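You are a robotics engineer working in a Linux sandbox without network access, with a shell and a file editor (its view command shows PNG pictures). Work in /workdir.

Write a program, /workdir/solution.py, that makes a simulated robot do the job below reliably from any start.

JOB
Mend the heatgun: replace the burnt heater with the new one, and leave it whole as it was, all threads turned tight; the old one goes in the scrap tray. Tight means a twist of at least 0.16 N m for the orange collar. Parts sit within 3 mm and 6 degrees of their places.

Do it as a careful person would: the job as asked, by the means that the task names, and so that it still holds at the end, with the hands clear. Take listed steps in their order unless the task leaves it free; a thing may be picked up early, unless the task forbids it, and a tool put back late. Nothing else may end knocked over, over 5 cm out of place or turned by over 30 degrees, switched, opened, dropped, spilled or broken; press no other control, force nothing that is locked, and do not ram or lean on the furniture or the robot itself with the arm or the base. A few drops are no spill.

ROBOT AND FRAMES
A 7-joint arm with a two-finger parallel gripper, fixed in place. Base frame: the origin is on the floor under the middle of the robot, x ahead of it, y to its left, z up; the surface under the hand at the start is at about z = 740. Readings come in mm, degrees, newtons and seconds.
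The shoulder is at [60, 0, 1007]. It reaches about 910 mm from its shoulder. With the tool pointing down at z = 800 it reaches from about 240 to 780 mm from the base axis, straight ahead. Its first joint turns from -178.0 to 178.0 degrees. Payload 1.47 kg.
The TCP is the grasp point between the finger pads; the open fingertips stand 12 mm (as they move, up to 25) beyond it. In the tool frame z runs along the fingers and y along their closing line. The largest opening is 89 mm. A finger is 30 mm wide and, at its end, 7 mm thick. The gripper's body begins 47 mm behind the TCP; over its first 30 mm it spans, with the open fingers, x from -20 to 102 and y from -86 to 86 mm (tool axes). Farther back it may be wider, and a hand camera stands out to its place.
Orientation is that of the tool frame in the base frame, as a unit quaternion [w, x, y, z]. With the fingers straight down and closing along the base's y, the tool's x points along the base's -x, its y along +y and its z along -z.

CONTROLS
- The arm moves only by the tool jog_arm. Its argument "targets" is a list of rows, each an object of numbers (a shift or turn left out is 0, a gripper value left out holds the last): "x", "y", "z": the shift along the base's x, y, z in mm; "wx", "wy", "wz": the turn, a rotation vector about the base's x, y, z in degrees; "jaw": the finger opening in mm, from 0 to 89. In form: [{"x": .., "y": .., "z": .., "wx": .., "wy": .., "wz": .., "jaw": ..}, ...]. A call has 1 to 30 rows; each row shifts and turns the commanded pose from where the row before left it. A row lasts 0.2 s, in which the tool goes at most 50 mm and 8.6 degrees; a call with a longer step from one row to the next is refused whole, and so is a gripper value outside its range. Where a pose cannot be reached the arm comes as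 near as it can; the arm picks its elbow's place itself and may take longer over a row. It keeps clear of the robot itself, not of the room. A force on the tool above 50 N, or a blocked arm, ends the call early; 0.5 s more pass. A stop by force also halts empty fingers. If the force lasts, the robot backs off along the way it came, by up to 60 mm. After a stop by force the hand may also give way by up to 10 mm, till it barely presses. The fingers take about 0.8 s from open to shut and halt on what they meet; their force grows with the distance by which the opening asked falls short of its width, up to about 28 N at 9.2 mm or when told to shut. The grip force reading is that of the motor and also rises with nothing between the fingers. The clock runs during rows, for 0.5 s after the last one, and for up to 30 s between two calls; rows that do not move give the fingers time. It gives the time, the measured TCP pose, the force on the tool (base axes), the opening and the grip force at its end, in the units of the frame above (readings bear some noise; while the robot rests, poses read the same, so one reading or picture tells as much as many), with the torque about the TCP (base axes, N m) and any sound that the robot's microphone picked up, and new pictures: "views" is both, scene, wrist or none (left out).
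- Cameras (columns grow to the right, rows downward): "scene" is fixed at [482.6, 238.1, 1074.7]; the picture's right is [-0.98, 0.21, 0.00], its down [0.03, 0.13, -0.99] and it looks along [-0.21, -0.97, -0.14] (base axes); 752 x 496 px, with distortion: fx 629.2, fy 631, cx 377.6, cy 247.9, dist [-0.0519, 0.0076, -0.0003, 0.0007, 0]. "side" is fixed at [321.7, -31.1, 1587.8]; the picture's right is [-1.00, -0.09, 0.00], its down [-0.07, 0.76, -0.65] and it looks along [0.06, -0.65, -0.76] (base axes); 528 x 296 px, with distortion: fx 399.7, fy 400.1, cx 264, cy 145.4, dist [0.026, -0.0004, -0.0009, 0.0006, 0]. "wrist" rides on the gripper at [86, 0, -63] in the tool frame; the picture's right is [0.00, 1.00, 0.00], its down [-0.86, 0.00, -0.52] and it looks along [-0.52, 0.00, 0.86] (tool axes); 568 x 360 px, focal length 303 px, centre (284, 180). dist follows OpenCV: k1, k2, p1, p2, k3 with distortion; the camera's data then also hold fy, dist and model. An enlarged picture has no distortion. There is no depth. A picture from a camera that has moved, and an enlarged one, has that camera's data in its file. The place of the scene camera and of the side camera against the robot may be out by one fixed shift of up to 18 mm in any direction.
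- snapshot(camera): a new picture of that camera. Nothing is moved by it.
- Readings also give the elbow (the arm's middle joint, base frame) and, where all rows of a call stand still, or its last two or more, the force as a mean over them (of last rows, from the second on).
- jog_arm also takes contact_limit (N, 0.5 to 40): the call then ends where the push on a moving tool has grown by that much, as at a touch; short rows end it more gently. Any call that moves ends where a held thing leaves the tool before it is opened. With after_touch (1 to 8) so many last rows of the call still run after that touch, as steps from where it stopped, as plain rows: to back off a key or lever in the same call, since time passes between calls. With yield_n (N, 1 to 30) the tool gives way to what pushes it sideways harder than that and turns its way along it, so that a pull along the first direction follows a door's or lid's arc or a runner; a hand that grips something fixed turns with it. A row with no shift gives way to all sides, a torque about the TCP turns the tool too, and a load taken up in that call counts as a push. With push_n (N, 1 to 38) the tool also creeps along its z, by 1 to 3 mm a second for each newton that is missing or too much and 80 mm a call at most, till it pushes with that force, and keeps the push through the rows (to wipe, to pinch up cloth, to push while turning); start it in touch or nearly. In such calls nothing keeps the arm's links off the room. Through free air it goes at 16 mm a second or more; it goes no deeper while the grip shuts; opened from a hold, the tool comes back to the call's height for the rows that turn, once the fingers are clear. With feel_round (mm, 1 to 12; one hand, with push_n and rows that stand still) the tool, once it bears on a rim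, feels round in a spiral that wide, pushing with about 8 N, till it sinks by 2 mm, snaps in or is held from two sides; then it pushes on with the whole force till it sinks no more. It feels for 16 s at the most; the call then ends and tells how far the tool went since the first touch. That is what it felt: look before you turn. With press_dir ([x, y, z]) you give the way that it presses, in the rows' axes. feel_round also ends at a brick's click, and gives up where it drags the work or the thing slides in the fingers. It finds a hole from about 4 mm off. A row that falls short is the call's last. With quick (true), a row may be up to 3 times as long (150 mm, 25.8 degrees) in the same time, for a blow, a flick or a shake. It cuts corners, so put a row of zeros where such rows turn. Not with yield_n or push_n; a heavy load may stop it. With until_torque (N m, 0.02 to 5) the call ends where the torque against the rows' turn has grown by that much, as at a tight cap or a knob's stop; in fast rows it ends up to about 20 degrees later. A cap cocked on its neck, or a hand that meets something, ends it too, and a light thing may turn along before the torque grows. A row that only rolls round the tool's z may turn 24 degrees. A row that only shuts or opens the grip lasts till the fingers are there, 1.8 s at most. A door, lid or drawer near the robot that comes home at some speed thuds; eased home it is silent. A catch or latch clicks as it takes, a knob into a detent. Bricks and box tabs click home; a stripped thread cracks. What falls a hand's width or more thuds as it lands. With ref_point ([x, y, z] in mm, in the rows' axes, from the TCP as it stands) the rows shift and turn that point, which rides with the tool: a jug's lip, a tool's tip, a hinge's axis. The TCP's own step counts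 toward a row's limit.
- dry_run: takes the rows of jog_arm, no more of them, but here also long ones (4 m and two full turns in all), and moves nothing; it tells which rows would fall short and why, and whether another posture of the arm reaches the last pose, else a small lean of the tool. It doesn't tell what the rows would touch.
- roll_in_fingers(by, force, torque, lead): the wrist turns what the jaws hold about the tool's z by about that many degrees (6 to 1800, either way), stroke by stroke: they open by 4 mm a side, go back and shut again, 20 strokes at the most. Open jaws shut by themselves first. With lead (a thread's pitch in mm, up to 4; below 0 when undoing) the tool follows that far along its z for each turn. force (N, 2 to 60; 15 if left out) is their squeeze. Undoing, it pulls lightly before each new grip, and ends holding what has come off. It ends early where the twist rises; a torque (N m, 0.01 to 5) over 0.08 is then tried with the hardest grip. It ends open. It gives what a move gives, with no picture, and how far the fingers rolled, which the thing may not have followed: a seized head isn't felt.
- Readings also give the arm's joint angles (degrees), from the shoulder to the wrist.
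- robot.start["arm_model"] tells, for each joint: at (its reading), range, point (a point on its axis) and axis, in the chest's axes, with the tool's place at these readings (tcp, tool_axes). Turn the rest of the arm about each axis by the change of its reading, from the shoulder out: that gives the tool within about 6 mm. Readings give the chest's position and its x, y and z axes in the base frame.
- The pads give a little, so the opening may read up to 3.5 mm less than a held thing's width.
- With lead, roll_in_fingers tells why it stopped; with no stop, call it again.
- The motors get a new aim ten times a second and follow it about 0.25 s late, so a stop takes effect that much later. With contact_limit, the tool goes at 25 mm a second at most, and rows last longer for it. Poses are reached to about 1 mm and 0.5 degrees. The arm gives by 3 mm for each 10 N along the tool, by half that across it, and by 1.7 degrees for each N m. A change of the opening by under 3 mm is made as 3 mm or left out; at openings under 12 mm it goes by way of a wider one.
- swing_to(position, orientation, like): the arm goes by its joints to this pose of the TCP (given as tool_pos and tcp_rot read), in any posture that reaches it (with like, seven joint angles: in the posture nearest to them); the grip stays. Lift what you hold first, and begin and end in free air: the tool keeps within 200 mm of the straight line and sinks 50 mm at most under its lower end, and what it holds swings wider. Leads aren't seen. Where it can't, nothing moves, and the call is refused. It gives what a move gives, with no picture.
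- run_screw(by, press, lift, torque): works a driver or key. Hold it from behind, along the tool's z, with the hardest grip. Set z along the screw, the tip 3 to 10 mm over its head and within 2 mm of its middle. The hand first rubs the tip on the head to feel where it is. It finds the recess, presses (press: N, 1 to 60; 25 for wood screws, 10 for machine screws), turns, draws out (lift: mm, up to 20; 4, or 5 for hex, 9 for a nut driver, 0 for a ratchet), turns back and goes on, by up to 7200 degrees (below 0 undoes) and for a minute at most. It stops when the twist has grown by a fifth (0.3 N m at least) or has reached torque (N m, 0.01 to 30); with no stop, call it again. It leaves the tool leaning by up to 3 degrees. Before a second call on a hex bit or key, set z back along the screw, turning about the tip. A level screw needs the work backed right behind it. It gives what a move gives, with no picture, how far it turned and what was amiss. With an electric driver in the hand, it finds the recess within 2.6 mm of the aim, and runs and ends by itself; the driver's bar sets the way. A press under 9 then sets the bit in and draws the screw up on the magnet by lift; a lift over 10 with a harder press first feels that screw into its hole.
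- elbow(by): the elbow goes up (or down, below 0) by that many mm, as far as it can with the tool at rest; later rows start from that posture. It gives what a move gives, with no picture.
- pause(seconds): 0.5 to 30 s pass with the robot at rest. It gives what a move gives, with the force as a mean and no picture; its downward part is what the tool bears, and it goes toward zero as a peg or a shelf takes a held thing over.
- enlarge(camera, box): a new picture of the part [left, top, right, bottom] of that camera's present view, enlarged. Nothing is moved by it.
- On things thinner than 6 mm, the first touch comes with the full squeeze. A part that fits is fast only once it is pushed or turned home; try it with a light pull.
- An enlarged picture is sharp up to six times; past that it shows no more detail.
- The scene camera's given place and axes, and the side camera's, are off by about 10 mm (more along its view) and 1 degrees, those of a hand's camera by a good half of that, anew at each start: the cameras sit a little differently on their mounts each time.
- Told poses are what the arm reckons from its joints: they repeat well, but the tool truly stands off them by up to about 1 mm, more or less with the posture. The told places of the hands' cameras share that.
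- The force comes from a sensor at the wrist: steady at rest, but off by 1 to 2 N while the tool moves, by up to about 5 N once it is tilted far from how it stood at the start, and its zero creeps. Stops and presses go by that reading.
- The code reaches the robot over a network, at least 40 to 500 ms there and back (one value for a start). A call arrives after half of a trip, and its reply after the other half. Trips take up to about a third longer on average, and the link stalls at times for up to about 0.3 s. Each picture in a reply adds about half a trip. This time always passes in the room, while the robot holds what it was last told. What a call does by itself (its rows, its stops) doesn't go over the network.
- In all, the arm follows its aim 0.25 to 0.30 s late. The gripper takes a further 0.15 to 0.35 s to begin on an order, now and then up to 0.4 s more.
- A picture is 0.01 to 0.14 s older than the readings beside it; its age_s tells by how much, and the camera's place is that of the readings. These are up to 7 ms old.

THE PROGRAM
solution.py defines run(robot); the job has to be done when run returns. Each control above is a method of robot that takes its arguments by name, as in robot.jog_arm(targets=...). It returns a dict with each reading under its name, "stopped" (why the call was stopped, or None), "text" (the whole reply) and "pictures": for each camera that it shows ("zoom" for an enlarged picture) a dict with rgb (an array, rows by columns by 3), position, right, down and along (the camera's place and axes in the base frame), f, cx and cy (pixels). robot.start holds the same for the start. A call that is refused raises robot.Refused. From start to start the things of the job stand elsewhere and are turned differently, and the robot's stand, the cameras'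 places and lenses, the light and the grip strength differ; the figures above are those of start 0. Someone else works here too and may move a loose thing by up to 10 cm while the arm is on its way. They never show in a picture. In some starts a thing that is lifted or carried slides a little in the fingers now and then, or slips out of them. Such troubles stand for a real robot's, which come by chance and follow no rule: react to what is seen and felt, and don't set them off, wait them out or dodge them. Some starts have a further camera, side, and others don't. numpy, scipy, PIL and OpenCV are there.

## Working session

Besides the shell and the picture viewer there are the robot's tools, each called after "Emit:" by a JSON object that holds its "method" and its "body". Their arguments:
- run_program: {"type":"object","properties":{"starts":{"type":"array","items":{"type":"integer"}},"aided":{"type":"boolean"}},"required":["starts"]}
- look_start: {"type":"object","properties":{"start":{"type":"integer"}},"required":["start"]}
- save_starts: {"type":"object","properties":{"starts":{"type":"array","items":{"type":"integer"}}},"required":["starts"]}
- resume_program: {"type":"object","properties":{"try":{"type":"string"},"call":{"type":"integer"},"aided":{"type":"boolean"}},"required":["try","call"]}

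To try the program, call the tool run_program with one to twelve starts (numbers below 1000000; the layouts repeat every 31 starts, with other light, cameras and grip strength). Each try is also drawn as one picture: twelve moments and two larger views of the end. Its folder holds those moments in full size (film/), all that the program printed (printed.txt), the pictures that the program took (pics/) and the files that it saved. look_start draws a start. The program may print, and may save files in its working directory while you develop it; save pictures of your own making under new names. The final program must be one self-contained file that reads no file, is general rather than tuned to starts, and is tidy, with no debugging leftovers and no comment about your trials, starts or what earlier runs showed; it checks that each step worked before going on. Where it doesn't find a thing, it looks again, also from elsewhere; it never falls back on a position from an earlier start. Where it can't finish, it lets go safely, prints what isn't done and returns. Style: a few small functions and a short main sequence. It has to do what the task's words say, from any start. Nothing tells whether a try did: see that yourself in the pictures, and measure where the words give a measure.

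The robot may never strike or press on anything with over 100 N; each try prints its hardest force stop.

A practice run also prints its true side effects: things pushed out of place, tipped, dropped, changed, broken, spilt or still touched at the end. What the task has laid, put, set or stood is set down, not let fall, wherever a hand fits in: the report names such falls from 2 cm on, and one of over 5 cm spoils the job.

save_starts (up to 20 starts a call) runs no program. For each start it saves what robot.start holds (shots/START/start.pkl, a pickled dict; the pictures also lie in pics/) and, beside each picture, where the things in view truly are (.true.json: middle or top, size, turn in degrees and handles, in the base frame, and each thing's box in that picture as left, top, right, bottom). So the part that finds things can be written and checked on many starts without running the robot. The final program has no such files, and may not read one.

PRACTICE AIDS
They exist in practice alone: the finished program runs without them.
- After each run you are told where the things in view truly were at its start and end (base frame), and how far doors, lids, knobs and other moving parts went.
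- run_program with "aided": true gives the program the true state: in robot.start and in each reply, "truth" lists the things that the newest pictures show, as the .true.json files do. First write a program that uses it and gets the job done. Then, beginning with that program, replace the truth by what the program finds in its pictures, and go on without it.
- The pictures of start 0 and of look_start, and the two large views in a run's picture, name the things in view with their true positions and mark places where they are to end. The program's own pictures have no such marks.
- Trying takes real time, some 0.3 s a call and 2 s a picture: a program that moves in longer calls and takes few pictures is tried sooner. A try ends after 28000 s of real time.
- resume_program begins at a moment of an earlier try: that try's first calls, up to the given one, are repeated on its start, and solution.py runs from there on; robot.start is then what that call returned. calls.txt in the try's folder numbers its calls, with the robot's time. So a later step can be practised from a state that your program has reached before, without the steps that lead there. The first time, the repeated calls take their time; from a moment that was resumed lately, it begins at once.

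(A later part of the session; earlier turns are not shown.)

```bash
cd /workdir && cat src/e_steps.py ex/h.py mk.sh; ls runs | tail -5
```

```text
# ---------------------------------------------------------------- the collar

def collar_pose(job, turn, back=8):
    R = aim(job.arm.bearing(job.gun) + turn, SIDE)
    return at(job.gun, SOCKET + 10.5) - back * R[:, 2], R


def stroke(job, start, end, rise=(0, 0), **guards):
    """Swing the hand round the gun's axis; gives the turn at which it stopped."""
    count = int(abs(end - start) / 7.6) + 1
    poses = [collar_pose(job, turn) for turn in np.linspace(start, end, count + 1)[1:]]
    job.arm.follow([(p + z * UP, R) for (p, R), z in zip(poses, np.linspace(*rise, count))], **guards)
    return wrap(heading_of(job.arm.R[:, 1]) + 90 - job.arm.bearing(job.gun))


def collar_height(job):
    """How far the collar stands above its tight place, as seen from beside the gun."""
    arm = job.arm
    sideways = level(arm.bearing(job.gun) + 90)
    pose, score = fit(job.look(job.gun, 50), COLLAR, Pose(job.gun - 6 * UP, UP), [sideways, UP])
    if score < MATCH:
        raise Trouble("the collar is not on the gun")
    return pose.foot[2] - (SOCKET - 9)


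def reach_collar(job):
    arm = job.arm
    p, R = collar_pose(job, 0, 95)
    arm.travel(p + 20 * UP, R)
    arm.jaw(74)
    height = collar_height(job)
    if not arm.move(collar_pose(job, 0)[0], step=5, contact_limit=8):
        raise Trouble("the fingers met the gun beside the collar")
    return height


def leave_collar(job, turn):
    job.arm.jaw(74)
    stroke(job, turn, 0)
    job.arm.go(collar_pose(job, 0, 95)[0] + 20 * UP, step=15)


def grip_collar(job, jaw=0):
    if abs(job.arm.jaw(jaw) - COLLAR.width) > 3.5:
        raise Trouble("the fingers did not close on the collar")


def unscrew_collar(job):
    """Turn the collar, a quarter turn at a time, till it lifts freely."""
    reach_collar(job)
    turn = 0
    for _ in range(30):
        turn = stroke(job, turn, -45)
        grip_collar(job)
        turn = stroke(job, turn, 45, (0, 0.5))
        if not holds_fast(job):
            return leave_collar(job, turn)
        job.arm.jaw(74)
    raise Trouble("the collar does not come loose")


def twist(job, turn):
    """Turn the collar on by single degrees till the twist is firm; gives the twist and the hand's turn."""
    arm = job.arm
    grip_collar(job)
    rest = arm.torque[2]
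    for _ in range(6):
        turn = stroke(job, turn, turn - 1)
        if arm.torque[2] - rest > FIRM:
            break
    return arm.torque[2] - rest, turn


def tighten_collar(job):
    """Run the collar down with a light grip, which slips before the thread is strained, and make it tight."""
    arm = job.arm
    reach_collar(job)
    turn = stroke(job, 0, 45)
    for _ in range(36):
        grip_collar(job, COLLAR.width - 5)
        turn = stroke(job, turn, -45, (-1, -1.5), until_torque=0.55)
        stopped, loaded = arm.stopped, arm.torque[2]
        arm.jaw(74)
        if stopped or loaded - arm.torque[2] > 0.15:
            torque, turn = twist(job, turn)
            if torque > FIRM:
                leave_collar(job, turn)
                if collar_height(job) > 3:
                    unscrew_collar(job)
                    raise Trouble("the collar jammed before it was down")
                return print(f"The collar is tight: {torque:.2f} N m.")
            arm.jaw(74)
        if turn < -20:
            turn = stroke(job, turn, 45)
    raise Trouble("the collar does not get tight")


# ---------------------------------------------------------------- the steps

def find_the_work(job):
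    job.gun = find_gun(job)
    calibrate(job)
    survey(job)
    spot(job, NEW, job.overlook(job.on_gun(np.array(150), np.array(20)), 450))


def take_off(job, part, seat):
    """Lift a part off the gun and stand it on a free place of the bench."""
    arm = job.arm
    take_upright(job, part, Pose(at(job.gun, seat), UP))
    if not arm.move(at(arm.p, SOCKET + 85 + part.grip), step=5, contact_limit=12):
        let_go(job)
        raise Trouble(f"the {part.name} does not come off")
    place = free_spot(job, 80, arm.polar(arm.bearing(job.gun) + 18, 560, TABLE))
    if stand(job, place, 25) > 12:
        raise Trouble(f"something is in the way of the {part.name}")
    let_go(job)


def put_on(job, part, seat):
    """Fetch a part from the bench and lower it over the heater."""
    if job.held is None:
        take_upright(job, part, find(job, part))
    clearance = SOCKET + 87 - seat
    if stand(job, at(job.gun, seat), clearance) > 8:
        job.arm.go(job.arm.p + clearance * UP, step=10)
        raise Trouble(f"the {part.name} does not go down")
    let_go(job)
    del job.places[part.name]


def scrap_old_heater(job):
    arm = job.arm
    take_upright(job, OLD, Pose(at(job.gun, SOCKET - 10), UP))
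    start, rest = arm.tcp[2], arm.force
    while arm.tcp[2] < start + 11:
        pull = arm.force - rest
        if pull[2] < -42 or arm.p[2] > start + 45:
            raise Trouble("the burnt heater does not come out")
        arm.move(arm.p + at(0.3 * pull, 2))
    centre = find_tray(job)
    check_hold(job)
    options = []
    for slope in (30, 40, 50, 60):
        for off in range(-75, 76, 15):
            heading = arm.bearing(centre) + off
            axis = aim(heading, 90 - slope)[:, 2] * -1
            foot = centre + 33 * level(heading) + max(8.5 * np.cos(np.radians(slope)), 0) * UP
            p, R = tool_for(job, Pose(foot, axis), aim(heading, TOP + 90 - slope))
            options.append((slope / 8 + abs(off) / 30, p, R, OLD.width + 14))
    lay(job, options, 10)


def fit_new_heater(job):
    arm = job.arm
    upend(job, NEW)
    target = Pose(at(job.gun, SOCKET), UP)
    options = [(abs(off), *tool_for(job, target, aim(arm.bearing(job.gun) + off, SIDE)), NEW.width + 16)
               for off in range(-45, 46, 15)]
    p, R = choose(job, options)[1:3]
    arm.travel(p + 30 * UP, R)
    check_hold(job)
    p, R = tool_for(job, target, R)
    arm.go(p + 10 * UP, R)
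    check_hold(job)
    p, R = tool_for(job, target, R)
    arm.go(p + 6 * UP, R)
    lower(job, p[2], 2)
    press(job, 12, p[2] - 9)
    if arm.tcp[2] > p[2] - 2:
        raise Trouble("the new heater does not enter the socket")
    let_go(job)
    pose = job.places.pop(NEW.name)[1]
    take_upright(job, NEW, Pose(at(job.gun, pose.foot[2]), UP))
    press(job, 40, SOCKET - 9.7 + NEW.grip)
    if not holds_fast(job):
        raise Trouble("the new heater is not fast")
    let_go(job)
    del job.places[NEW.name]


STEPS = [("find the gun", find_the_work),
         ("unscrew the collar", unscrew_collar),
         ("take the barrel off", lambda job: take_off(job, BARREL, SOCKET)),
         ("take the sleeve and the spacer off", lambda job: take_off(job, STACK, SOCKET + 6)),
         ("put the burnt heater in the scrap tray", scrap_old_heater),
         ("fit the new heater", fit_new_heater),
         ("put the sleeve and the spacer back", lambda job: put_on(job, STACK, SOCKET + 6)),
         ("put the barrel back", lambda job: put_on(job, BARREL, SOCKET)),
         ("tighten the collar", tighten_collar)]


def run(robot):
    job = Job(robot)
    for number, (name, step) in enumerate(STEPS):
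        try:
            step(job)
        except Trouble as trouble:
            print(f"Stopped: {trouble}. Not done: {', '.join(name for name, _ in STEPS[number:])}.")
            return
    job.arm.rise()
    print("The heatgun is mended.")


# ======== development harness
import pickle as _pk, traceback as _tb, sys as _sys
np.set_printoptions(precision=1,suppress=True,linewidth=200)
_out=open('out.txt','w'); _S=dict(n=0,truth={},t=0,job=None,pic=0)
def _log(*a): print(*a,file=_out,flush=True)
class _Spy:
    def __init__(s,r): s._r=r; s.start=r.start; s.Refused=r.Refused
    def __getattr__(s,n):
        f=getattr(s._r,n)
        def g(**k):
            _S['n']+=1
            try: r=f(**k)
            except s.Refused as e: _log('   #%d %s REFUSED %s'%(_S['n'],n,e)); raise
            if r.get('truth'):
                _S['now']={t['name']:t for t in r['truth']}; _S['truth'].update(_S['now'])
            if 'time_s' in r:
                _S['t']=r['time_s']; fr=_sys._getframe(1); names=[]
                while fr and len(names)<3:
                    nm=fr.f_code.co_name
                    if nm not in ('follow','<genexpr>','move','go','w','<lambda>'): names.append(nm)
                    fr=fr.f_back
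                _log('   #%d %.0fs %s p%s F%s Tz%.2f w%.1f q%s %s %s %s'%(_S['n'],r['time_s'],'<'.join(names[:2]),np.array(r['tool_pos']),np.array(r['wrist_force']),r['ft_torque'][2],r['grip_width'],str([round(q) for q in r['joint angles']]).replace(' ',''),('STOP '+r['stopped'][:60]) if r['stopped'] else '',('HEARD '+str(r['heard'])) if r.get('heard') else '',r.get('hardest press of base, trunk or arm so far','')))
            return r
        return g
_TN={'new heater':'heater','burnt heater':'burnt heater','collar':'orange collar','sleeve with the spacer':'brown sleeve','barrel with the collar':'steel barrel','sleeve':'brown sleeve','spacer':'blue spacer','barrel':'steel barrel'}
_fit=fit
def fit(view,part,pose,*a,**k):
    p,s=_fit(view,part,pose,*a,**k); t=_S.get('now',{}).get(_TN.get(part.name)); e=''
    if t:
        c=p.foot+t['size'][2]/2*p.axis; e='ERR %s tilt %.1f/%s'%(c-t['centre'],np.degrees(np.arccos(p.axis[2])),t['tilt'])
    im=view.picture['rgb'][:,:,::-1].copy()
    for c,px,n,sp in outline(view,part,p):
        for q in px[::2]: cv2.circle(im,(int(q[0]*16),int(q[1]*16)),12,(0,255,0),-1,cv2.LINE_AA,4)
    _S['pic']+=1; cv2.imwrite('fit%03d.jpg'%_S['pic'],im)
    _log('  fit%03d #%d %s %s s%.2f foot%s moved%s turn%.1f %s'%(_S['pic'],_S['n'],_sys._getframe(1).f_code.co_name,part.name,s,p.foot,p.foot-pose.foot,np.degrees(np.arccos(min(1,p.axis@pose.axis))),e))
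    return p,s
_choose=choose
def choose(job,options,without=None):
    b=_choose(job,options,without); _log('  choose',len(options),b and ('%.1f'%b[0],b[1],'head %.0f lean %.0f'%(wrap(heading_of(b[2][:,1])+90-job.arm.bearing(b[1])),np.degrees(np.arctan2(b[2][2,0],-b[2][2,2]))),b[3:])); return b
_T=Trouble.__init__
def _ti(s,*a): _log('TROUBLE',type(s).__name__,*a); _T(s,*a)
Trouble.__init__=_ti
def _wrap(name,f):
    def w(job):
        _S['job']=job; _log('STEP',name,'call',_S['n'],'t',_S['t']); f(job)
        if name.startswith('find'):
            _log('  gun',job.gun,'mount',job.mount,'handle %.0f'%job.handle,'tray',job.tray is not None and job.tray.mean(0))
            cv2.imwrite('map.png',np.dstack([job.bare*120,np.clip((job.heights()-TABLE)*3,0,255),job.board*.9])[::-1].astype(np.uint8))
        _log('  state',_S['n'],{k:(v['centre'],v['tilt']) for k,v in _S['truth'].items() if 'centre' in v and k!='leaflet'})
    return name,w
STEPS=[_wrap(*s) for s in STEPS]
_run=run
def run(robot):
    try: _run(_Spy(robot))
    except Exception: _log(_tb.format_exc()); print('CRASH',_tb.format_exc()[-300:])
cd /workdir; cat src/[a-e]_*.py $1 > solution.py; python3 -m py_compile solution.py
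014_start28
014_start30
014_start5
014_start8
014_start9
```

```bash
cd /workdir && sh mk.sh ex/h.py && echo ok
```

```text
ok
```

Emit:
{"method": "run_program", "body": {"starts": [6], "aided": true}}

```text
start 6: the program ran to its end; ended at 472 s after 285 calls; force stops 0; side effects: gun sleeve is still touched; gun spacer is still touched; picture: runs/015_start6/film.png
truly, at the start (base frame, mm): steel barrel middle [90.0, 628.0, 878.0], turned 0.0 degrees; heater middle [330.0, 649.0, 753.0], turned -129.0 degrees; orange collar middle [90.0, 628.0, 829.0], turned 0.0 degrees; gun scrap top [259.0, 471.0, 744.0], turned 29.0 degrees
truly, at the end (base frame, mm): brown sleeve middle [89.0, 630.0, 988.0], turned 0.0 degrees; blue spacer middle [89.0, 631.0, 1018.0], turned 1.0 degrees; steel barrel middle [-89.0, 538.0, 790.0], turned 18.0 degrees; heater middle [90.0, 629.0, 860.0], turned -137.0 degrees; orange collar middle [-89.0, 539.0, 749.0], turned 26.0 degrees; burnt heater middle [256.0, 469.0, 757.0], turned -11.0 degrees; gun scrap top [259.0, 471.0, 744.0], turned 29.0 degrees; leaflet middle [99.0, 878.0, 873.0], turned -11.0 degrees; scrap tray middle [259.0, 471.0, 755.0], turned 29.0 degrees
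Stopped: the sleeve with the spacer does not go down. Not done: put the sleeve and the spacer back, put the barrel back, tighten the collar.
```

```bash
cd /workdir && cut -c1-190 runs/015_start6/out.txt | grep -v "stroke\|grip_collar\|holds_fast<unscrew\|jaw<unscrew" | head -260
```

```text
STEP find the gun call 0 t 0
   #1 1s find_gun<find_the_work p[-162.6  332.3 1149.8] F[ 0.1  0.  -0.2] Tz0.00 w88.8 q[122,-13,1,101,0,92,-56]   
   #2 3s find_gun<find_the_work p[ -17.4  443.5 1150.1] F[ 0.1  0.4 -0.2] Tz0.00 w88.8 q[111,-3,-10,90,0,93,-80]   
   #3 6s swing<find_gun p[ -26.5  492.3 1230.1] F[ 0.2 -1.2  0.6] Tz0.00 w88.8 q[97,-17,2,104,1,60,-1]   
  fit001 #5 find_gun collar s0.55 foot[ 89.8 617.3 819. ] moved[ 1.2 -0.1  0. ] turn0.0 ERR [ -0.2 -10.7  -0.5] tilt 0.0/0
   #6 8s calibrate<find_the_work p[  87.1  557.8 1115.8] F[ 0.2 -0.4  0.4] Tz0.02 w88.8 q[90,-7,-2,112,0,45,0]   
  fit002 #7 calibrate collar s0.72 foot[ 89.5 619.6 810. ] moved[-0.3  2.3 -9. ] turn0.0 ERR [-0.5 -8.4 -9.5] tilt 0.0/0
   #8 12s calibrate<find_the_work p[  84.5  507.3 1015.3] F[-0.1 -0.3  0. ] Tz-0.01 w88.8 q[87,7,-5,101,11,74,-103]   
  fit003 #9 calibrate collar s0.59 foot[ 97.6 629.9 820.8] moved[ 8.1 10.1  2.3] turn0.0 ERR [7.6 1.9 1.3] tilt 0.0/0
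   #10 14s calibrate<find_the_work p[ 89.  597.3 964.9] F[ 0.2 -1.   0.5] Tz-0.02 w88.8 q[90,28,-8,80,14,76,-109]   
  fit004 #11 calibrate collar s0.57 foot[ 88.9 628.  817.4] moved[-0.6 -0.7 -1.1] turn0.0 ERR [-1.1 -0.  -2.1] tilt 0.0/0
   #12 18s calibrate<find_the_work p[ 88.9 597.  964.7] F[ 0.6 -0.3 -0.4] Tz0.02 w88.8 q[107,18,-23,98,9,55,-6]   
  fit005 #13 calibrate collar s0.51 foot[ 90.2 629.7 820.3] moved[1.3 1.2 1.8] turn0.0 ERR [0.2 1.7 0.8] tilt 0.0/0
   #14 21s calibrate<find_the_work p[ 89.5 597.3 964.6] F[ 0.4  0.  -0.5] Tz0.00 w88.8 q[118,32,-37,81,9,74,96]   
  fit006 #15 calibrate collar s0.56 foot[ 89.6 628.2 818. ] moved[-0.1 -0.2 -0.5] turn0.0 ERR [-0.4  0.2 -1.5] tilt 0.0/0
   #16 23s calibrate<find_the_work p[  84.5  507.1 1014.3] F[ 0.5  0.  -0.5] Tz0.00 w88.8 q[128,8,-39,101,-5,73,98]   
  fit007 #17 calibrate collar s0.59 foot[ 90.2 628.8 818.1] moved[ 0.5  0.5 -0.4] turn0.0 ERR [ 0.2  0.8 -1.4] tilt 0.0/0
   #18 27s calibrate<find_the_work p[  82.2  467.6 1015.2] F[ 0.  -0.7  0.4] Tz-0.01 w88.8 q[136,-32,-47,143,-47,32,34]   
  fit008 #19 calibrate collar s0.58 foot[ 90.4 628.  818.9] moved[ 0.8 -0.3  0.4] turn0.0 ERR [ 0.4 -0.  -0.6] tilt 0.0/0
   #20 29s swing<travel p[  88.6  621.6 1153.5] F[ 0.3 -0.7  0.3] Tz0.02 w88.8 q[92,4,-5,95,1,48,0]   
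   #22 31s swing<travel p[  81.5  456.8 1170.4] F[ 0.3 -0.7  0. ] Tz0.01 w88.8 q[90,-16,-2,106,-1,72,1]   
   #24 32s swing<travel p[ 216.6  570.8 1090.9] F[ 0.4 -0.8  0.1] Tz0.04 w88.8 q[81,0,-7,107,1,43,-1]   
  fit009 #26 resting_pose new heater s0.44 foot[353.5 681.1 757. ] moved[-1.  -0.9  0. ] turn1.6 ERR [0.3 2.8 0.1] tilt 96.0/96
  gun [ 89.6 628.3 828. ] mount [-1.2 -2.5 -8.3  0.9  0.2 -0.8] handle 2 tray [255.1 477.8]
  state 26 {'steel barrel': ([90.0, 628.0, 878.0], 0), 'heater': ([330.0, 649.0, 753.0], 96), 'orange collar': ([90.0, 628.0, 829.0], 0), 'blue spacer': ([90.0, 628.0, 890.0], 0), 'scrap tra
STEP unscrew the collar call 26 t 32.2
   #27 35s swing<travel p[  85.2  539.7 1014.4] F[ 0.8 -0.7  0.6] Tz0.11 w88.8 q[86,0,1,152,0,-39,0]   
   #28 37s travel<reach_collar p[ 85.7 540.4 893.4] F[ 0.9 -0.9  0.4] Tz0.13 w88.8 q[88,25,-1,149,0,-62,1]   
   #29 39s jaw<reach_collar p[ 85.5 540.7 894.7] F[ 0.8 -0.9  0.3] Tz0.11 w74.0 q[88,25,-1,149,0,-62,1]   
  fit010 #30 collar_height collar s0.59 foot[ 90.3 628.2 816.7] moved[ 0.7 -0.  -5.3] turn0.0 ERR [ 0.3  0.2 -2.8] tilt 0.0/0
   #31 44s reach_collar<unscrew_collar p[ 89.4 620.7 841.2] F[ 0.6 -1.   0.6] Tz0.09 w74.0 q[87,42,0,129,0,-59,0]   
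   #103 184s jaw<leave_collar p[ 94.6 623.3 841.5] F[ 0.3 -2.1  1.3] Tz-0.18 w74.0 q[43,61,28,90,-104,-44,38]   
   #105 188s leave_collar<unscrew_collar p[ 85.5 540.4 893.8] F[ 1.3 -1.3  0.5] Tz0.18 w74.0 q[56,30,34,149,6,-63,-18]   
  state 105 {'steel barrel': ([90.0, 628.0, 878.0], 0), 'heater': ([330.0, 649.0, 753.0], 96), 'orange collar': ([90.0, 628.0, 835.0], 0), 'blue spacer': ([90.0, 628.0, 890.0], 0), 'scrap tr
STEP take the barrel off call 105 t 188.4
   #106 190s rise<travel p[ 83.7 500.6 951.6] F[ 1.1 -1.1  0.8] Tz0.17 w74.0 q[50,10,40,159,5,-55,-8]   
   #107 191s rise<travel p[  84.   500.5 1014.8] F[ 0.7 -1.2  0.7] Tz0.09 w74.0 q[47,-9,37,159,-8,-41,10]   
   #108 194s swing<travel p[  89.7  628.4 1014.3] F[ 0.3 -0.4 -0.1] Tz0.00 w74.0 q[86,22,2,82,-1,65,1]   
   #109 195s travel<take_upright p[ 89.3 628.4 962.9] F[ 0.2 -0.2 -0.1] Tz0.01 w74.0 q[85,24,3,89,-2,57,1]   
   #110 197s jaw<take_upright p[ 89.2 628.3 962.7] F[ 0.  -0.5 -0.2] Tz0.00 w68.0 q[85,24,3,89,-2,57,1]   
  fit011 #111 take_upright barrel with the collar s0.58 foot[ 90.2 628.3 828. ] moved[0.6 0.  0. ] turn0.0 ERR [0.2 0.3 0. ] tilt 0.0/0
   #112 198s take_upright<take_off p[ 90.3 628.8 962.8] F[-0.2 -0.6 -0.2] Tz-0.01 w56.0 q[85,24,3,89,-2,57,1]   
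   #113 202s take_upright<take_off p[ 90.2 628.5 893.2] F[ 0.2 -0.5 -0.2] Tz0.01 w56.0 q[84,27,3,95,-2,47,2]   
   #114 204s jaw<close_on p[ 90.1 628.4 893. ] F[ 0.5 -0.6  0. ] Tz0.00 w37.6 q[84,28,3,95,-2,47,2]   
   #115 208s take_off<run p[ 90.6 628.4 978.4] F[ 0.5 -0.9 -0.9] Tz0.01 w37.6 q[84,23,4,88,-2,59,2]   
   #116 209s rise<travel p[  90.4  628.  1014.9] F[ 0.4 -0.6 -1.4] Tz0.01 w37.6 q[84,22,5,82,-2,65,2]   
   #117 210s rise<travel p[  90.4  628.1 1014.9] F[ 0.4 -0.8 -1.2] Tz0.01 w37.6 q[84,22,5,82,-2,65,2]   
   #118 212s travel<stand p[ -87.7  538.8 1015. ] F[ 0.3 -0.8 -0.6] Tz-0.01 w37.6 q[91,8,15,102,-3,60,2]   
   #119 215s travel<stand p[-88.  538.8 829.8] F[ 0.1 -1.1 -0.9] Tz-0.01 w37.6 q[95,21,10,117,-7,32,5]   
  fit012 #120 check_hold barrel with the collar s0.52 foot[-87.4 539.4 760.2] moved[ 0.5  0.6 -4.6] turn3.6 ERR [ 1.4 -1.7 -4.9] tilt 3.7/0
   #121 216s stand<take_off p[-89.6 542.3 834.7] F[ 0.5 -1.1 -0.8] Tz0.01 w37.6 q[96,23,10,112,-7,40,5]   
   #122 217s lower<stand p[-89.5 543.  819.5] F[ 0.1 -0.6 -1.2] Tz0.00 w37.6 q[96,25,10,112,-7,38,5]   
   #123 220s lower<stand p[-89.7 542.9 805.8] F[ 0.3 -1.5  2.1] Tz0.00 w37.6 q[96,26,10,112,-8,36,6]   
   #124 221s jaw<let_go p[-89.7 542.3 804.5] F[ 0.1 -0.9  0.1] Tz0.00 w54.0 q[96,26,10,113,-8,35,6]   
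  state 124 {'steel barrel': ([-89.0, 538.0, 790.0], 0), 'heater': ([330.0, 649.0, 753.0], 96), 'orange collar': ([-89.0, 539.0, 749.0], 0), 'blue spacer': ([90.0, 628.0, 890.0], 0), 'scrap 
STEP take the sleeve and the spacer off call 124 t 221.4
   #125 223s rise<travel p[-89.6 542.9 874.9] F[ 0.  -0.8  0. ] Tz-0.01 w54.0 q[94,19,12,110,-6,45,4]   
   #126 225s rise<travel p[ -89.2  542.3 1015.4] F[ 0.2 -0.5  0.1] Tz-0.01 w54.0 q[92,12,15,96,-4,66,2]   
   #127 227s travel<take_upright p[  89.8  628.6 1014.9] F[-0.4 -0.6 -0.1] Tz-0.01 w54.0 q[84,23,4,82,-2,65,1]   
   #128 229s travel<take_upright p[ 89.4 627.8 930.3] F[-0.2 -0.8  0.3] Tz-0.01 w54.0 q[84,25,5,93,-2,52,2]   
   #129 230s jaw<take_upright p[ 89.5 627.7 930.3] F[ 0.3 -0.7  0.3] Tz0.01 w60.8 q[84,25,5,92,-2,53,2]   
  fit013 #130 take_upright sleeve with the spacer s0.58 foot[ 90.2 626.3 834. ] moved[ 0.6 -2.   0. ] turn0.0 ERR [ 0.2 -1.7  0. ] tilt 0.0/0
   #131 232s take_upright<take_off p[ 90.1 626.3 930.3] F[ 0.4 -0.7  0.1] Tz0.01 w48.8 q[84,25,5,93,-2,52,2]   
   #132 235s take_upright<take_off p[ 90.2 626.3 884.7] F[-0.4 -0.6  0.3] Tz-0.01 w48.8 q[85,28,3,96,-2,46,1]   
   #133 236s jaw<close_on p[ 90.3 626.3 884.8] F[-0.2 -0.6  0.3] Tz-0.01 w30.8 q[85,28,2,96,-2,46,1]   
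   #134 240s take_off<run p[ 90.2 625.9 964.2] F[ 0.  -1.  -0.4] Tz0.00 w30.8 q[84,23,4,90,-2,57,1]   
   #135 242s rise<travel p[  90.6  625.7 1014.9] F[-0.1 -0.5 -0.6] Tz0.00 w30.8 q[84,22,4,83,-2,65,1]   
   #136 242s rise<travel p[  90.5  625.7 1014.4] F[-0.2 -0.7 -0.4] Tz0.00 w30.8 q[84,22,4,83,-2,65,1]   
   #137 244s travel<stand p[ -57.8  641.9 1014.6] F[ 0.2 -0.8 -0.1] Tz0.00 w30.8 q[95,28,8,74,-4,68,2]   
   #138 246s travel<stand p[-57.3 642.  816.5] F[-0.2 -1.2  0. ] Tz-0.01 w30.8 q[94,38,8,92,-7,41,4]   
  fit014 #139 check_hold sleeve with the spacer s0.45 foot[-56.8 641.8 765.1] moved[ 0.5 -0.2 -0.6] turn1.3 ERR [ 1.3 -1.7  0.1] tilt 1.3/0
   #140 248s stand<take_off p[-58.7 642.6 816.1] F[-0.3 -0.7 -0.1] Tz-0.01 w30.8 q[94,39,8,90,-7,43,4]   
   #141 249s lower<stand p[-58.8 643.3 801.3] F[ 0.1 -0.8 -0.2] Tz0.01 w30.8 q[94,41,8,90,-8,41,5]   
   #142 251s lower<stand p[-59.  643.2 791.1] F[ 0.3 -0.9  0.6] Tz0.00 w30.8 q[96,42,6,90,-7,40,4] STOP stopped in row 8: the force on the tool changed by as much a  
   #143 253s jaw<let_go p[-59.  643.3 791.1] F[ 0.1 -0.7 -0.1] Tz0.00 w47.2 q[96,42,6,90,-7,40,4]   
  state 143 {'steel barrel': ([-89.0, 538.0, 790.0], 0), 'heater': ([330.0, 649.0, 753.0], 96), 'orange collar': ([-89.0, 539.0, 749.0], 0), 'blue spacer': ([-59.0, 644.0, 795.0], 0), 'scrap
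STEP put the burnt heater in the scrap tray call 143 t 253.0
   #144 255s rise<travel p[-58.9 643.2 861.4] F[ 0.1 -1.1 -0.1] Tz0.00 w47.2 q[95,35,7,88,-6,48,4]   
   #145 257s rise<travel p[ -58.1  642.8 1014. ] F[ 0.1 -0.9 -0.4] Tz0.00 w47.2 q[94,30,10,72,-5,70,3]   
   #146 259s travel<take_upright p[  88.9  628.7 1014.1] F[ 0.1 -0.8 -0.2] Tz0.00 w47.2 q[85,23,3,82,-1,65,0]   
   #147 262s travel<take_upright p[ 91.1 628.1 927.2] F[-0.2 -0.6 -0.4] Tz-0.01 w47.2 q[84,25,4,92,-1,52,0]   
   #148 263s jaw<take_upright p[ 90.9 628.1 928.4] F[-0.5 -0.5 -0.3] Tz-0.01 w52.0 q[84,25,4,92,-1,52,0]   
  fit015 #149 take_upright burnt heater s0.58 foot[ 90.2 627.4 818. ] moved[ 0.6 -0.9  0. ] turn0.0 ERR [ 0.2 -0.6 -0.5] tilt 0.0/0
   #150 264s take_upright<scrap_old_heater p[ 90.9 628.1 928.3] F[-0.4 -0.7 -0.4] Tz-0.01 w40.0 q[84,25,4,92,-1,52,0]   
   #151 268s take_upright<scrap_old_heater p[ 90.7 627.5 868.2] F[ 0.  -0.7  0.3] Tz0.00 w40.0 q[84,29,4,97,-2,44,1]   
   #152 270s jaw<close_on p[ 90.3 627.5 868.3] F[-1.1 -0.7  0.3] Tz0.01 w22.0 q[84,29,4,97,-2,44,1]   
   #153 270s scrap_old_heater<run p[ 90.4 627.6 868.3] F[-2.2 -0.5 -3.3] Tz0.00 w22.0 q[84,29,4,97,-2,44,1]   
   #154 271s scrap_old_heater<run p[ 90.4 627.6 868.3] F[-1.5  1.5 -7.3] Tz0.03 w22.0 q[84,29,4,97,-2,44,1]   
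   #155 272s scrap_old_heater<run p[ 90.4 627.7 868.3] F[ -0.7  -0.1 -11.4] Tz0.01 w22.0 q[84,29,4,97,-2,44,1]   
   #156 273s scrap_old_heater<run p[ 90.4 627.8 868.5] F[ -0.9  -0.7 -15.7] Tz0.00 w22.0 q[84,30,4,96,-2,45,1]   
   #157 274s scrap_old_heater<run p[ 90.6 628.1 869.5] F[ -1.   -1.1 -15.7] Tz0.00 w22.0 q[83,29,4,96,-2,45,1]   
   #158 274s scrap_old_heater<run p[ 92.8 630.9 885.8] F[-0.4 -1.5  1.6] Tz-0.03 w22.0 q[83,28,4,96,-2,46,1]  HEARD pop 
   #159 276s rise<travel p[ 91.  628.7 949.7] F[ 0.1 -0.8 -0.4] Tz0.00 w22.0 q[83,24,5,90,-2,56,1]   
   #160 277s rise<travel p[  90.6  628.1 1014.3] F[-0.2 -0.9 -0.9] Tz-0.01 w22.0 q[82,23,6,82,-2,66,1]   
   #161 280s swing<travel p[ 242.6  447.7 1049.6] F[-0.1 -0.6 -0.2] Tz0.00 w22.0 q[69,-14,-1,125,0,49,0]   
  fit016 #163 check_hold burnt heater s0.53 foot[ 245.9  453.5 1000.4] moved[-0.4 -2.4  0.3] turn3.0 ERR [ 0.8 -0.9 -0.4] tilt 7.5/11
  choose 44 ('5.5', array([259.7, 473.8, 782.3]), 'head 16 lean 63', (36,))
   #164 283s swing<travel p[ 255.   438.  1014.9] F[ 0.8 -0.9  0.4] Tz0.12 w22.0 q[112,-22,-63,157,-44,-24,8]   
   #165 286s travel<lay p[255.4 437.5 842.3] F[ 0.6 -1.   0.3] Tz0.09 w22.0 q[175,-48,-123,158,-13,-52,-46]   
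   #166 288s lay<scrap_old_heater p[260.1 473.7 804.7] F[ 0.7 -1.1  0.1] Tz0.10 w22.0 q[175,-70,-117,150,0,-53,-70]   
   #167 289s lower<lay p[259.6 473.5 792.7] F[ 0.1 -1.   0.2] Tz0.02 w22.0 q[175,-73,-118,149,-1,-53,-73]   
   #168 291s lower<lay p[259.7 474.1 779.6] F[ 0.7 -0.7  1.2] Tz0.08 w22.0 q[176,-76,-119,148,-2,-54,-75] STOP stopped in row 8: the force on the tool changed by as much a  
   #169 293s jaw<let_go p[259.7 474.1 779.6] F[ 0.5 -0.8  0.6] Tz0.08 w35.6 q[176,-76,-119,148,-2,-54,-75]   
  state 169 {'steel barrel': ([-89.0, 538.0, 790.0], 0), 'heater': ([330.0, 649.0, 753.0], 96), 'orange collar': ([-89.0, 539.0, 749.0], 0), 'blue spacer': ([-59.0, 644.0, 795.0], 0), 'scrap
STEP fit the new heater call 169 t 292.9
   #170 294s rise<travel p[255.5 437.1 839.4] F[ 0.8 -0.6  0.8] Tz0.11 w35.6 q[165,-65,-110,159,3,-52,-71]   
   #171 297s rise<travel p[ 255.6  437.8 1015.3] F[ 0.9 -0.7  0.2] Tz0.13 w35.6 q[128,-40,-58,159,29,-22,-58]   
   #172 299s swing<travel p[ 296.3  569.9 1039.1] F[ 0.5 -0.6 -0.3] Tz0.06 w35.6 q[66,6,2,110,0,32,0]   
  fit017 #174 resting_pose new heater s0.06 foot[-40.  645.6 757. ] moved[5.9 5.8 0. ] turn3.6 ERR [-407.2   -5.8    0.1] tilt 96.0/96
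  fit018 #175 resting_pose new heater s0.09 foot[262.  504.5 757. ] moved[-0.4  1.6  0. ] turn0.4 ERR [ -74.7 -181.2    0.1] tilt 96.0/96
  fit019 #176 resting_pose new heater s0.46 foot[353.  680.1 757. ] moved[-0.3 -0.2  0. ] turn1.6 ERR [-0.2  1.8  0.1] tilt 96.0/96
  choose 2 None
  choose 384 ('0.3', array([326.4, 646.6, 767.5]), 'head -16 lean 0', (40, False, (0.0, 180, 0, 0)))
   #177 302s swing<travel p[ 311.6  609.7 1015.4] F[ 0.1 -0.1 -0.8] Tz0.00 w35.6 q[68,44,0,45,0,90,16]   
   #178 305s travel<take_lying p[326.4 646.6 838.1] F[ 0.1 -0.8 -0.5] Tz0.00 w35.6 q[67,57,1,52,-1,71,16]   
   #179 307s jaw<take_lying p[326.4 646.7 838.3] F[ 0.  -0.8 -0.3] Tz0.00 w88.8 q[67,57,1,52,-1,71,16]   
  fit020 #180 take_lying new heater s0.47 foot[352.6 677.5 757. ] moved[-0.3 -2.6  0. ] turn0.9 ERR [-1.  -0.4  0.1] tilt 96.0/96
   #181 308s take_lying<upend p[325.4 644.5 837.6] F[-0.3 -0.8 -0.2] Tz0.00 w39.6 q[67,56,1,54,-1,70,17]   
   #182 313s take_lying<upend p[324.9 644.  767.6] F[ 0.  -0.7 -0.3] Tz0.00 w39.6 q[67,61,1,57,-1,62,17]   
   #183 315s jaw<close_on p[324.8 643.9 767.6] F[-0.1 -0.6 -0.1] Tz0.00 w21.6 q[67,61,1,57,-1,62,17]   
  choose 13 ('2.0', array([ 85. , 441.7, 767.5]), 'head 121 lean 0', (35.6,))
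   #184 316s rise<travel p[325.4 643.9 837.8] F[-0.1 -0.8 -0.8] Tz0.00 w21.6 q[67,56,1,54,-1,70,17]   
   #185 319s rise<travel p[ 310.5  607.9 1014.3] F[ 0.2 -0.8 -0.7] Tz0.00 w21.6 q[68,43,-1,47,1,90,16]   
   #186 323s swing<travel p[  85.   441.8 1014.5] F[ 0.1 -0.9 -0.8] Tz-0.01 w21.6 q[80,-7,6,116,1,70,-121]   
   #187 325s travel<lay p[ 84.9 441.9 837.1] F[ 0.1 -0.9 -0.6] Tz0.00 w21.6 q[78,6,8,133,-1,41,-120]   
   #188 328s lay<upend p[ 84.5 442.3 789.8] F[ 0.  -0.9 -0.5] Tz0.00 w21.6 q[84,13,2,134,-1,33,-120]   
   #189 329s lower<lay p[ 84.8 442.3 778.1] F[-0.2 -0.6 -0.2] Tz-0.01 w21.6 q[84,14,2,134,-1,31,-120]   
   #190 331s lower<lay p[ 85.1 442.  767.4] F[ 0.  -1.2  0.7] Tz-0.01 w21.6 q[84,16,2,135,-2,30,-120] STOP stopped in row 8: the force on the tool changed by as much a  
   #191 333s jaw<let_go p[ 85.1 442.  767.4] F[ 0.1 -0.8 -0.2] Tz0.00 w35.2 q[84,16,2,135,-2,30,-120]   
   #192 334s rise<travel p[ 84.7 441.8 838. ] F[-0.2 -1.2 -0.2] Tz0.00 w35.2 q[83,6,4,133,-1,41,-120]   
   #193 337s rise<travel p[  85.3  441.8 1014.7] F[-0.1 -0.9 -0.4] Tz0.00 w35.2 q[81,-7,6,116,1,70,-121]   
   #194 340s swing<travel p[  79.3  429.6 1051.6] F[ 0.  -0.9  0.3] Tz0.00 w35.2 q[84,-22,2,130,1,56,-1]   
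  fit021 #196 resting_pose new heater s0.46 foot[ 41.4 427.1 757. ] moved[ 0.7 -0.5  0. ] turn5.4 ERR [-0.9  0.2  0.1] tilt 96.0/96
  choose 2 None
  choose 384 ('1.0', array([ 80.1, 445.5, 767.5]), 'head -62 lean 0', (40, False, (0.0, 0, 0, 0)))
   #197 342s swing<travel p[  79.9  445.6 1015.2] F[-0.1 -1.2 -0.4] Tz-0.01 w35.2 q[84,-6,3,116,0,70,62]   
   #198 345s travel<take_lying p[ 80.3 445.3 837. ] F[ 0.  -0.8 -0.5] Tz0.00 w35.2 q[82,7,5,132,-1,41,63]   
   #199 347s jaw<take_lying p[ 80.2 445.3 837.3] F[-0.4 -1.  -0.4] Tz0.00 w88.8 q[82,7,5,132,-1,41,63]   
  fit022 #200 take_lying new heater s0.38 foot[ 40.3 425.7 757. ] moved[-1.1 -1.4  0. ] turn0.0 ERR [-2.  -1.3  0.1] tilt 96.0/96
   #201 349s take_lying<upend p[ 79.1 445.1 837.3] F[-0.1 -0.9  0. ] Tz0.00 w39.6 q[82,7,6,132,-1,41,63]   
   #202 353s take_lying<upend p[ 78.9 443.9 767.9] F[-0.1 -1.1  0.3] Tz0.00 w39.6 q[86,16,2,134,-1,30,63]   
   #203 355s jaw<close_on p[ 78.9 443.8 768. ] F[-0.1 -1.   0.4] Tz0.01 w22.0 q[86,16,2,134,-1,30,63]   
  choose 13 ('0.0', array([ 80.3, 444.4, 767.5]), 'head -0 lean 0', (36.0,))
   #204 356s rise<travel p[ 78.8 444.1 838.1] F[-0.2 -1.  -0.7] Tz0.00 w21.6 q[85,6,3,132,0,41,62]   
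   #205 359s rise<travel p[  79.2  443.8 1015.6] F[ 0.  -0.9 -0.6] Tz0.00 w21.6 q[82,-6,5,116,1,70,62]   
   #206 361s travel<lay p[  80.2  444.6 1014.9] F[ 0.1 -1.2 -0.6] Tz0.00 w21.6 q[83,-6,4,116,0,70,0]   
   #207 363s travel<lay p[ 80.7 444.8 838.4] F[-0.3 -0.4 -0.6] Tz0.00 w21.6 q[88,6,0,132,0,41,0]   
   #208 365s lay<upend p[ 80.3 444.7 789.8] F[ 0.1 -1.  -0.5] Tz0.00 w21.6 q[87,13,0,134,0,33,0]   
   #209 366s lower<lay p[ 80.3 444.3 777.3] F[-0.1 -0.9 -0.5] Tz0.00 w21.6 q[87,15,0,134,0,31,1]   
   #210 368s lower<lay p[ 80.4 444.4 768. ] F[ 0.1 -0.5  0.4] Tz0.00 w21.6 q[87,16,0,134,0,30,1] STOP stopped in row 7: the force on the tool changed by as much a  
   #211 370s jaw<let_go p[ 80.4 444.4 768. ] F[-0.2 -0.7  0.2] Tz0.00 w35.2 q[87,16,0,134,0,30,1]   
   #212 372s rise<travel p[ 80.8 444.7 838.2] F[-0.4 -0.9  0. ] Tz0.00 w35.2 q[86,6,1,132,0,41,1]   
   #213 374s rise<travel p[  80.2  444.3 1015.4] F[ 0.  -0.7 -0.2] Tz0.00 w35.2 q[84,-6,4,116,0,70,0]   
   #214 375s swing<travel p[  80.   429.2 1051.6] F[-0.2 -1.1  0.1] Tz-0.01 w35.2 q[83,-22,3,130,2,56,-1]   
  fit023 #216 resting_pose new heater s0.45 foot[ 70.6 404.5 757. ] moved[-0.2  0.3  0. ] turn4.8 ERR [-0.2  0.7  0.1] tilt 96.0/96
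  choose 2 ('0.1', array([ 74.6, 451.1, 771.6]), 'head -3 lean -28', (40, False, (0, 0, -28, 0)))
   #217 377s swing<travel p[  75.5  468.6 1016. ] F[-0.4 -0.5 -0.2] Tz0.02 w35.2 q[85,24,3,77,0,108,3]   
   #218 380s travel<take_lying p[ 76.9 467.9 839.6] F[-0.3 -0.5 -0.2] Tz0.01 w35.2 q[86,30,2,96,0,82,3]   
   #219 382s jaw<take_lying p[ 76.1 468.2 839.6] F[ 0.  -0.6 -0.7] Tz0.00 w88.8 q[86,31,2,96,0,82,3]   
  fit024 #220 take_lying new heater s0.29 foot[ 71.4 401.5 757. ] moved[ 0.8 -3.   0. ] turn0.7 ERR [ 1.  -2.4  0.1] tilt 96.0/96
   #221 383s take_lying<upend p[ 78.1 464.7 839.4] F[-0.3 -0.7 -0.4] Tz0.01 w40.0 q[85,30,2,96,0,81,3]   
   #222 388s take_lying<upend p[ 75.9 448.3 772.2] F[ 0.2 -0.8 -0.5] Tz-0.02 w40.0 q[85,34,3,103,0,71,3]   
   #223 389s jaw<close_on p[ 76.  448.4 772.2] F[ 0.  -0.8 -0.4] Tz-0.03 w21.6 q[85,34,3,103,0,71,3]   
  choose 7 ('0.0', array([ 88.7, 608.2, 873.3]), 'head 0 lean 68', (38,))
   #224 391s rise<travel p[ 77.8 464.6 839.7] F[ 0.3 -0.6 -0.8] Tz-0.03 w21.6 q[84,30,4,96,0,82,4]   
   #225 393s rise<travel p[  77.5  465.  1014.7] F[-0.2 -0.5 -1.4] Tz0.01 w21.6 q[85,23,2,78,1,107,4]   
   #226 397s swing<travel p[  88.6  608.4 1015.3] F[ 0.7 -1.1  0.2] Tz0.10 w21.6 q[61,12,29,138,8,-36,-10]   
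   #227 399s travel<fit_new_heater p[ 88.5 608.7 903. ] F[ 0.6 -1.3  0.1] Tz0.09 w21.6 q[65,32,26,136,7,-54,-16]   
  fit025 #228 check_hold new heater s0.36 foot[ 89.8 626.9 856.9] moved[ 0.3 -1.8 -0.8] turn0.3 ERR [ 0.8 -0.9 -3.6] tilt 0.3/0
   #229 400s fit_new_heater<run p[ 88.  610.  884.4] F[ 0.9 -1.2 -0.1] Tz0.13 w21.6 q[66,36,25,134,6,-56,-17]   
  fit026 #230 check_hold new heater s0.36 foot[ 89.4 628.3 837.8] moved[ 0.1  0.1 -0.5] turn0.2 ERR [ 0.4 -0.4 -3.7] tilt 0.4/0
   #231 401s fit_new_heater<run p[ 88.1 610.1 881.4] F[ 0.8 -1.4  0.4] Tz0.12 w21.6 q[66,37,25,134,6,-57,-17]   
   #232 403s lower<fit_new_heater p[ 88.1 609.9 870.1] F[ 0.7 -1.3  0.6] Tz0.11 w21.6 q[66,39,25,133,5,-59,-17]   
   #233 404s press<fit_new_heater p[ 89.  609.4 868.9] F[ 2.2 -2.8  2.8] Tz0.07 w21.6 q[66,39,25,133,5,-59,-17]   
   #234 404s press<fit_new_heater p[ 89.2 609.2 868.6] F[ 1.1 -3.1  5.4] Tz0.12 w21.6 q[66,40,25,133,5,-59,-17]   
   #235 405s press<fit_new_heater p[ 89.3 608.9 868.1] F[ 1.7 -3.2  7.4] Tz0.10 w21.6 q[66,40,25,133,5,-60,-17]   
   #236 406s press<fit_new_heater p[ 89.4 608.9 867.6] F[ 0.8 -4.2  8.8] Tz0.09 w21.6 q[66,40,25,133,4,-60,-17]   
   #237 407s press<fit_new_heater p[ 89.3 608.7 866.9] F[ 1.3 -2.8 10. ] Tz0.09 w21.6 q[66,40,25,133,4,-60,-17]   
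   #238 408s press<fit_new_heater p[ 89.3 608.4 865.8] F[ 1.2 -0.9 10.7] Tz0.11 w21.6 q[66,41,24,133,4,-61,-17]   
   #239 409s press<fit_new_heater p[ 89.3 608.4 865.4] F[ 1.  -4.3 14.1] Tz0.13 w21.6 q[66,41,24,133,4,-61,-17]   
   #240 410s press<fit_new_heater p[ 89.3 609.2 865.9] F[ 0.6 -0.1  1.1] Tz0.10 w21.6 q[66,40,25,133,4,-59,-17]   
   #241 412s jaw<let_go p[ 89.4 609.3 866. ] F[ 0.6 -1.3  0.4] Tz0.10 w37.6 q[66,40,25,133,4,-59,-17]   
   #242 413s rise<travel p[ 87.7 569.3 922.9] F[ 0.9 -1.2  0.4] Tz0.14 w37.6 q[62,25,28,144,6,-56,-13]   
   #243 415s rise<travel p[  87.5  568.4 1015.3] F[ 0.8 -1.2  0.5] Tz0.12 w37.6 q[58,5,31,146,3,-39,-4]   
   #244 418s swing<travel p[  89.8  628.7 1015.4] F[ 0.  -1.   0.1] Tz0.00 w37.6 q[86,22,2,82,-1,65,1]   
   #245 419s travel<take_upright p[ 89.5 628.3 929.9] F[-0.2 -0.8  0.1] Tz0.00 w37.6 q[85,25,3,92,-2,52,1]   
   #246 421s jaw<take_upright p[ 89.5 628.3 929.9] F[-0.2 -0.7  0.4] Tz0.00 w51.6 q[85,25,3,92,-2,52,1]   
  fit027 #247 take_upright new heater s0.41 foot[ 90.5 625.6 819.5] moved[ 0.9 -2.7  0. ] turn0.0 ERR [ 0.5 -2.4 -4. ] tilt 0.0/0
   #248 422s take_upright<fit_new_heater p[ 90.3 626.2 929.8] F[-0.2 -0.7  0. ] Tz0.00 w39.6 q[85,25,3,93,-2,52,1]   
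   #249 426s take_upright<fit_new_heater p[ 90.1 625.8 869.5] F[-0.2 -1.4  0.4] Tz0.00 w39.6 q[85,29,3,98,-2,44,1]   
   #250 427s jaw<close_on p[ 90.1 625.7 869.5] F[-0.2 -1.3  0.8] Tz-0.01 w21.6 q[85,29,3,98,-2,44,1]   
   #251 428s press<fit_new_heater p[ 90.1 625.7 869.5] F[-0.3 -1.8  2.5] Tz-0.01 w21.6 q[85,29,3,98,-2,44,1]   
   #252 429s press<fit_new_heater p[ 90.1 625.7 869.5] F[-0.2 -3.3  5.8] Tz0.00 w21.6 q[84,29,3,98,-2,44,1]   
   #253 430s press<fit_new_heater p[ 90.1 625.6 869.4] F[-0.7 -3.8  9.3] Tz0.00 w21.6 q[84,29,3,98,-2,44,1]   
   #254 431s press<fit_new_heater p[ 90.1 625.6 869.4] F[-0.9 -4.4 10.4] Tz-0.01 w21.6 q[84,29,3,98,-2,44,1]   
   #255 432s press<fit_new_heater p[ 90.  625.3 869.4] F[-0.2 -3.3 12. ] Tz0.00 w21.6 q[84,28,3,98,-2,43,2]   
   #256 432s press<fit_new_heater p[ 90.  625.3 869.3] F[-0.3 -4.7 14.9] Tz0.00 w21.6 q[84,28,3,98,-2,43,2]   
   #257 433s press<fit_new_heater p[ 90.2 625.  868.9] F[-0.5 -4.1 16.7] Tz0.00 w21.6 q[84,28,3,99,-2,42,2]   
   #258 434s press<fit_new_heater p[ 90.2 624.8 868.7] F[ 0.1 -2.7 17.7] Tz0.02 w21.6 q[84,28,3,99,-3,42,2]   
   #259 435s press<fit_new_heater p[ 90.1 624.8 868.4] F[ 0.  -4.2 20.2] Tz0.01 w21.6 q[84,28,3,99,-3,42,2]   
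   #260 436s press<fit_new_heater p[ 90.1 624.9 868.4] F[-0.3 -3.4 21.2] Tz0.01 w21.6 q[84,28,3,100,-3,41,2]   
   #261 436s press<fit_new_heater p[ 90.1 624.9 868.2] F[-0.3 -4.9 23.8] Tz0.01 w21.6 q[84,28,3,100,-3,41,2]   
   #262 438s press<fit_new_heater p[ 90.3 625.6 868.1] F[-0.2  0.4  1.1] Tz0.00 w21.6 q[84,29,4,98,-3,43,2]   
   #263 439s holds_fast<fit_new_heater p[ 90.3 625.6 868.2] F[-0.2  3.4 -2.8] Tz0.01 w21.6 q[84,29,4,98,-3,44,2]   
   #264 440s holds_fast<fit_new_heater p[ 90.3 625.5 868.2] F[-0.3 -0.4  1. ] Tz0.00 w21.6 q[84,29,4,98,-3,43,2]   
   #265 442s jaw<let_go p[ 90.1 625.1 868.1] F[-0.2 -0.7  0.2] Tz0.00 w37.6 q[84,29,4,98,-3,44,2]   
  state 265 {'steel barrel': ([-89.0, 538.0, 790.0], 0), 'heater': ([90.0, 628.0, 860.0], 0), 'orange collar': ([-89.0, 539.0, 749.0], 0), 'blue spacer': ([-59.0, 644.0, 795.0], 0), 'scrap t
STEP put the sleeve and the spacer back call 265 t 442.0
   #266 444s rise<travel p[ 90.  624.5 938.4] F[-0.2 -1.1 -0.1] Tz0.00 w37.6 q[84,24,4,93,-2,53,1]   
   #267 445s rise<travel p[  90.   624.8 1014.5] F[-0.5 -1.2 -0.9] Tz-0.01 w37.6 q[85,22,2,84,-1,65,1]   
   #268 447s swing<travel p[ -45.1  569.5 1043. ] F[-0.2 -1.2  0. ] Tz-0.03 w37.6 q[90,0,10,115,0,36,0]   
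  fit028 #270 resting_pose sleeve with the spacer s0.52 foot[-59.9 644.8 740. ] moved[ 0.1 -0.3  0. ] turn0.0 ERR [-0.9  0.8  0. ] tilt 0.0/0
   #271 449s swing<travel p[ -60.1  644.8 1014.8] F[-0.3 -0.8  0.3] Tz-0.01 w37.6 q[99,29,3,73,-2,68,1]   
   #272 451s travel<take_upright p[-59.9 645.2 836.9] F[-0.1 -0.6  0.3] Tz0.00 w37.6 q[99,37,2,90,-2,43,1]   
   #273 453s jaw<take_upright p[-60.  645.2 836.9] F[ 0.1 -0.6  0.2] Tz0.01 w60.4 q[99,37,2,90,-2,43,1]   
  fit029 #274 take_upright sleeve with the spacer s0.54 foot[-58.5 642.8 740. ] moved[ 1.4 -2.   0. ] turn0.0 ERR [ 0.5 -1.2  0. ] tilt 0.0/0
   #275 454s take_upright<put_on p[-58.1 643.2 836.8] F[-0.3 -0.8  0.2] Tz-0.01 w48.4 q[99,36,2,91,-2,43,1]   
   #276 457s take_upright<put_on p[-58.5 643.4 791.2] F[ 0.  -1.3  0. ] Tz0.00 w48.4 q[99,41,2,92,-2,37,1]   
   #277 459s jaw<close_on p[-58.4 643.4 791.3] F[ 0.  -1.4  0. ] Tz0.00 w30.8 q[99,41,2,92,-2,37,1]   
   #278 461s rise<travel p[-58.7 643.  860.8] F[-0.2 -0.7  0.1] Tz-0.01 w30.8 q[98,35,3,89,-2,46,1]   
   #279 463s rise<travel p[ -58.5  642.8 1015.3] F[ 0.1 -1.  -0.8] Tz0.00 w30.8 q[97,28,5,73,-3,68,1]   
   #280 465s travel<stand p[  89.2  628.8 1015.5] F[-0.4 -0.7 -0.3] Tz-0.01 w30.8 q[89,22,-2,82,1,65,0]   
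   #281 466s travel<stand p[ 89.7 629.  966.4] F[ 0.1 -1.1 -0.3] Tz0.01 w30.8 q[88,24,-2,89,1,58,0]   
  fit030 #282 check_hold sleeve with the spacer s0.43 foot[ 90.4 628.6 915. ] moved[ 0.7  0.3 -0.1] turn0.9 ERR [ 0.4 -1.8 -0. ] tilt 0.8/0
   #283 467s stand<put_on p[ 89.5 630.  966.5] F[-0.1 -0.8 -0.1] Tz0.00 w30.8 q[88,24,-1,88,1,59,0]   
   #284 469s lower<stand p[ 89.4 629.4 931.1] F[-0.2 -0.9 -0.8] Tz0.00 w30.8 q[88,26,-1,90,0,55,0] STOP stopped in row 9: the force on the tool changed by as much a  
   #285 472s put_on<run p[  89.3  629.5 1014. ] F[-0.2 -1.1 -0.8] Tz0.00 w30.8 q[87,24,0,80,0,67,0]   
TROUBLE Trouble the sleeve with the spacer does not go down
```

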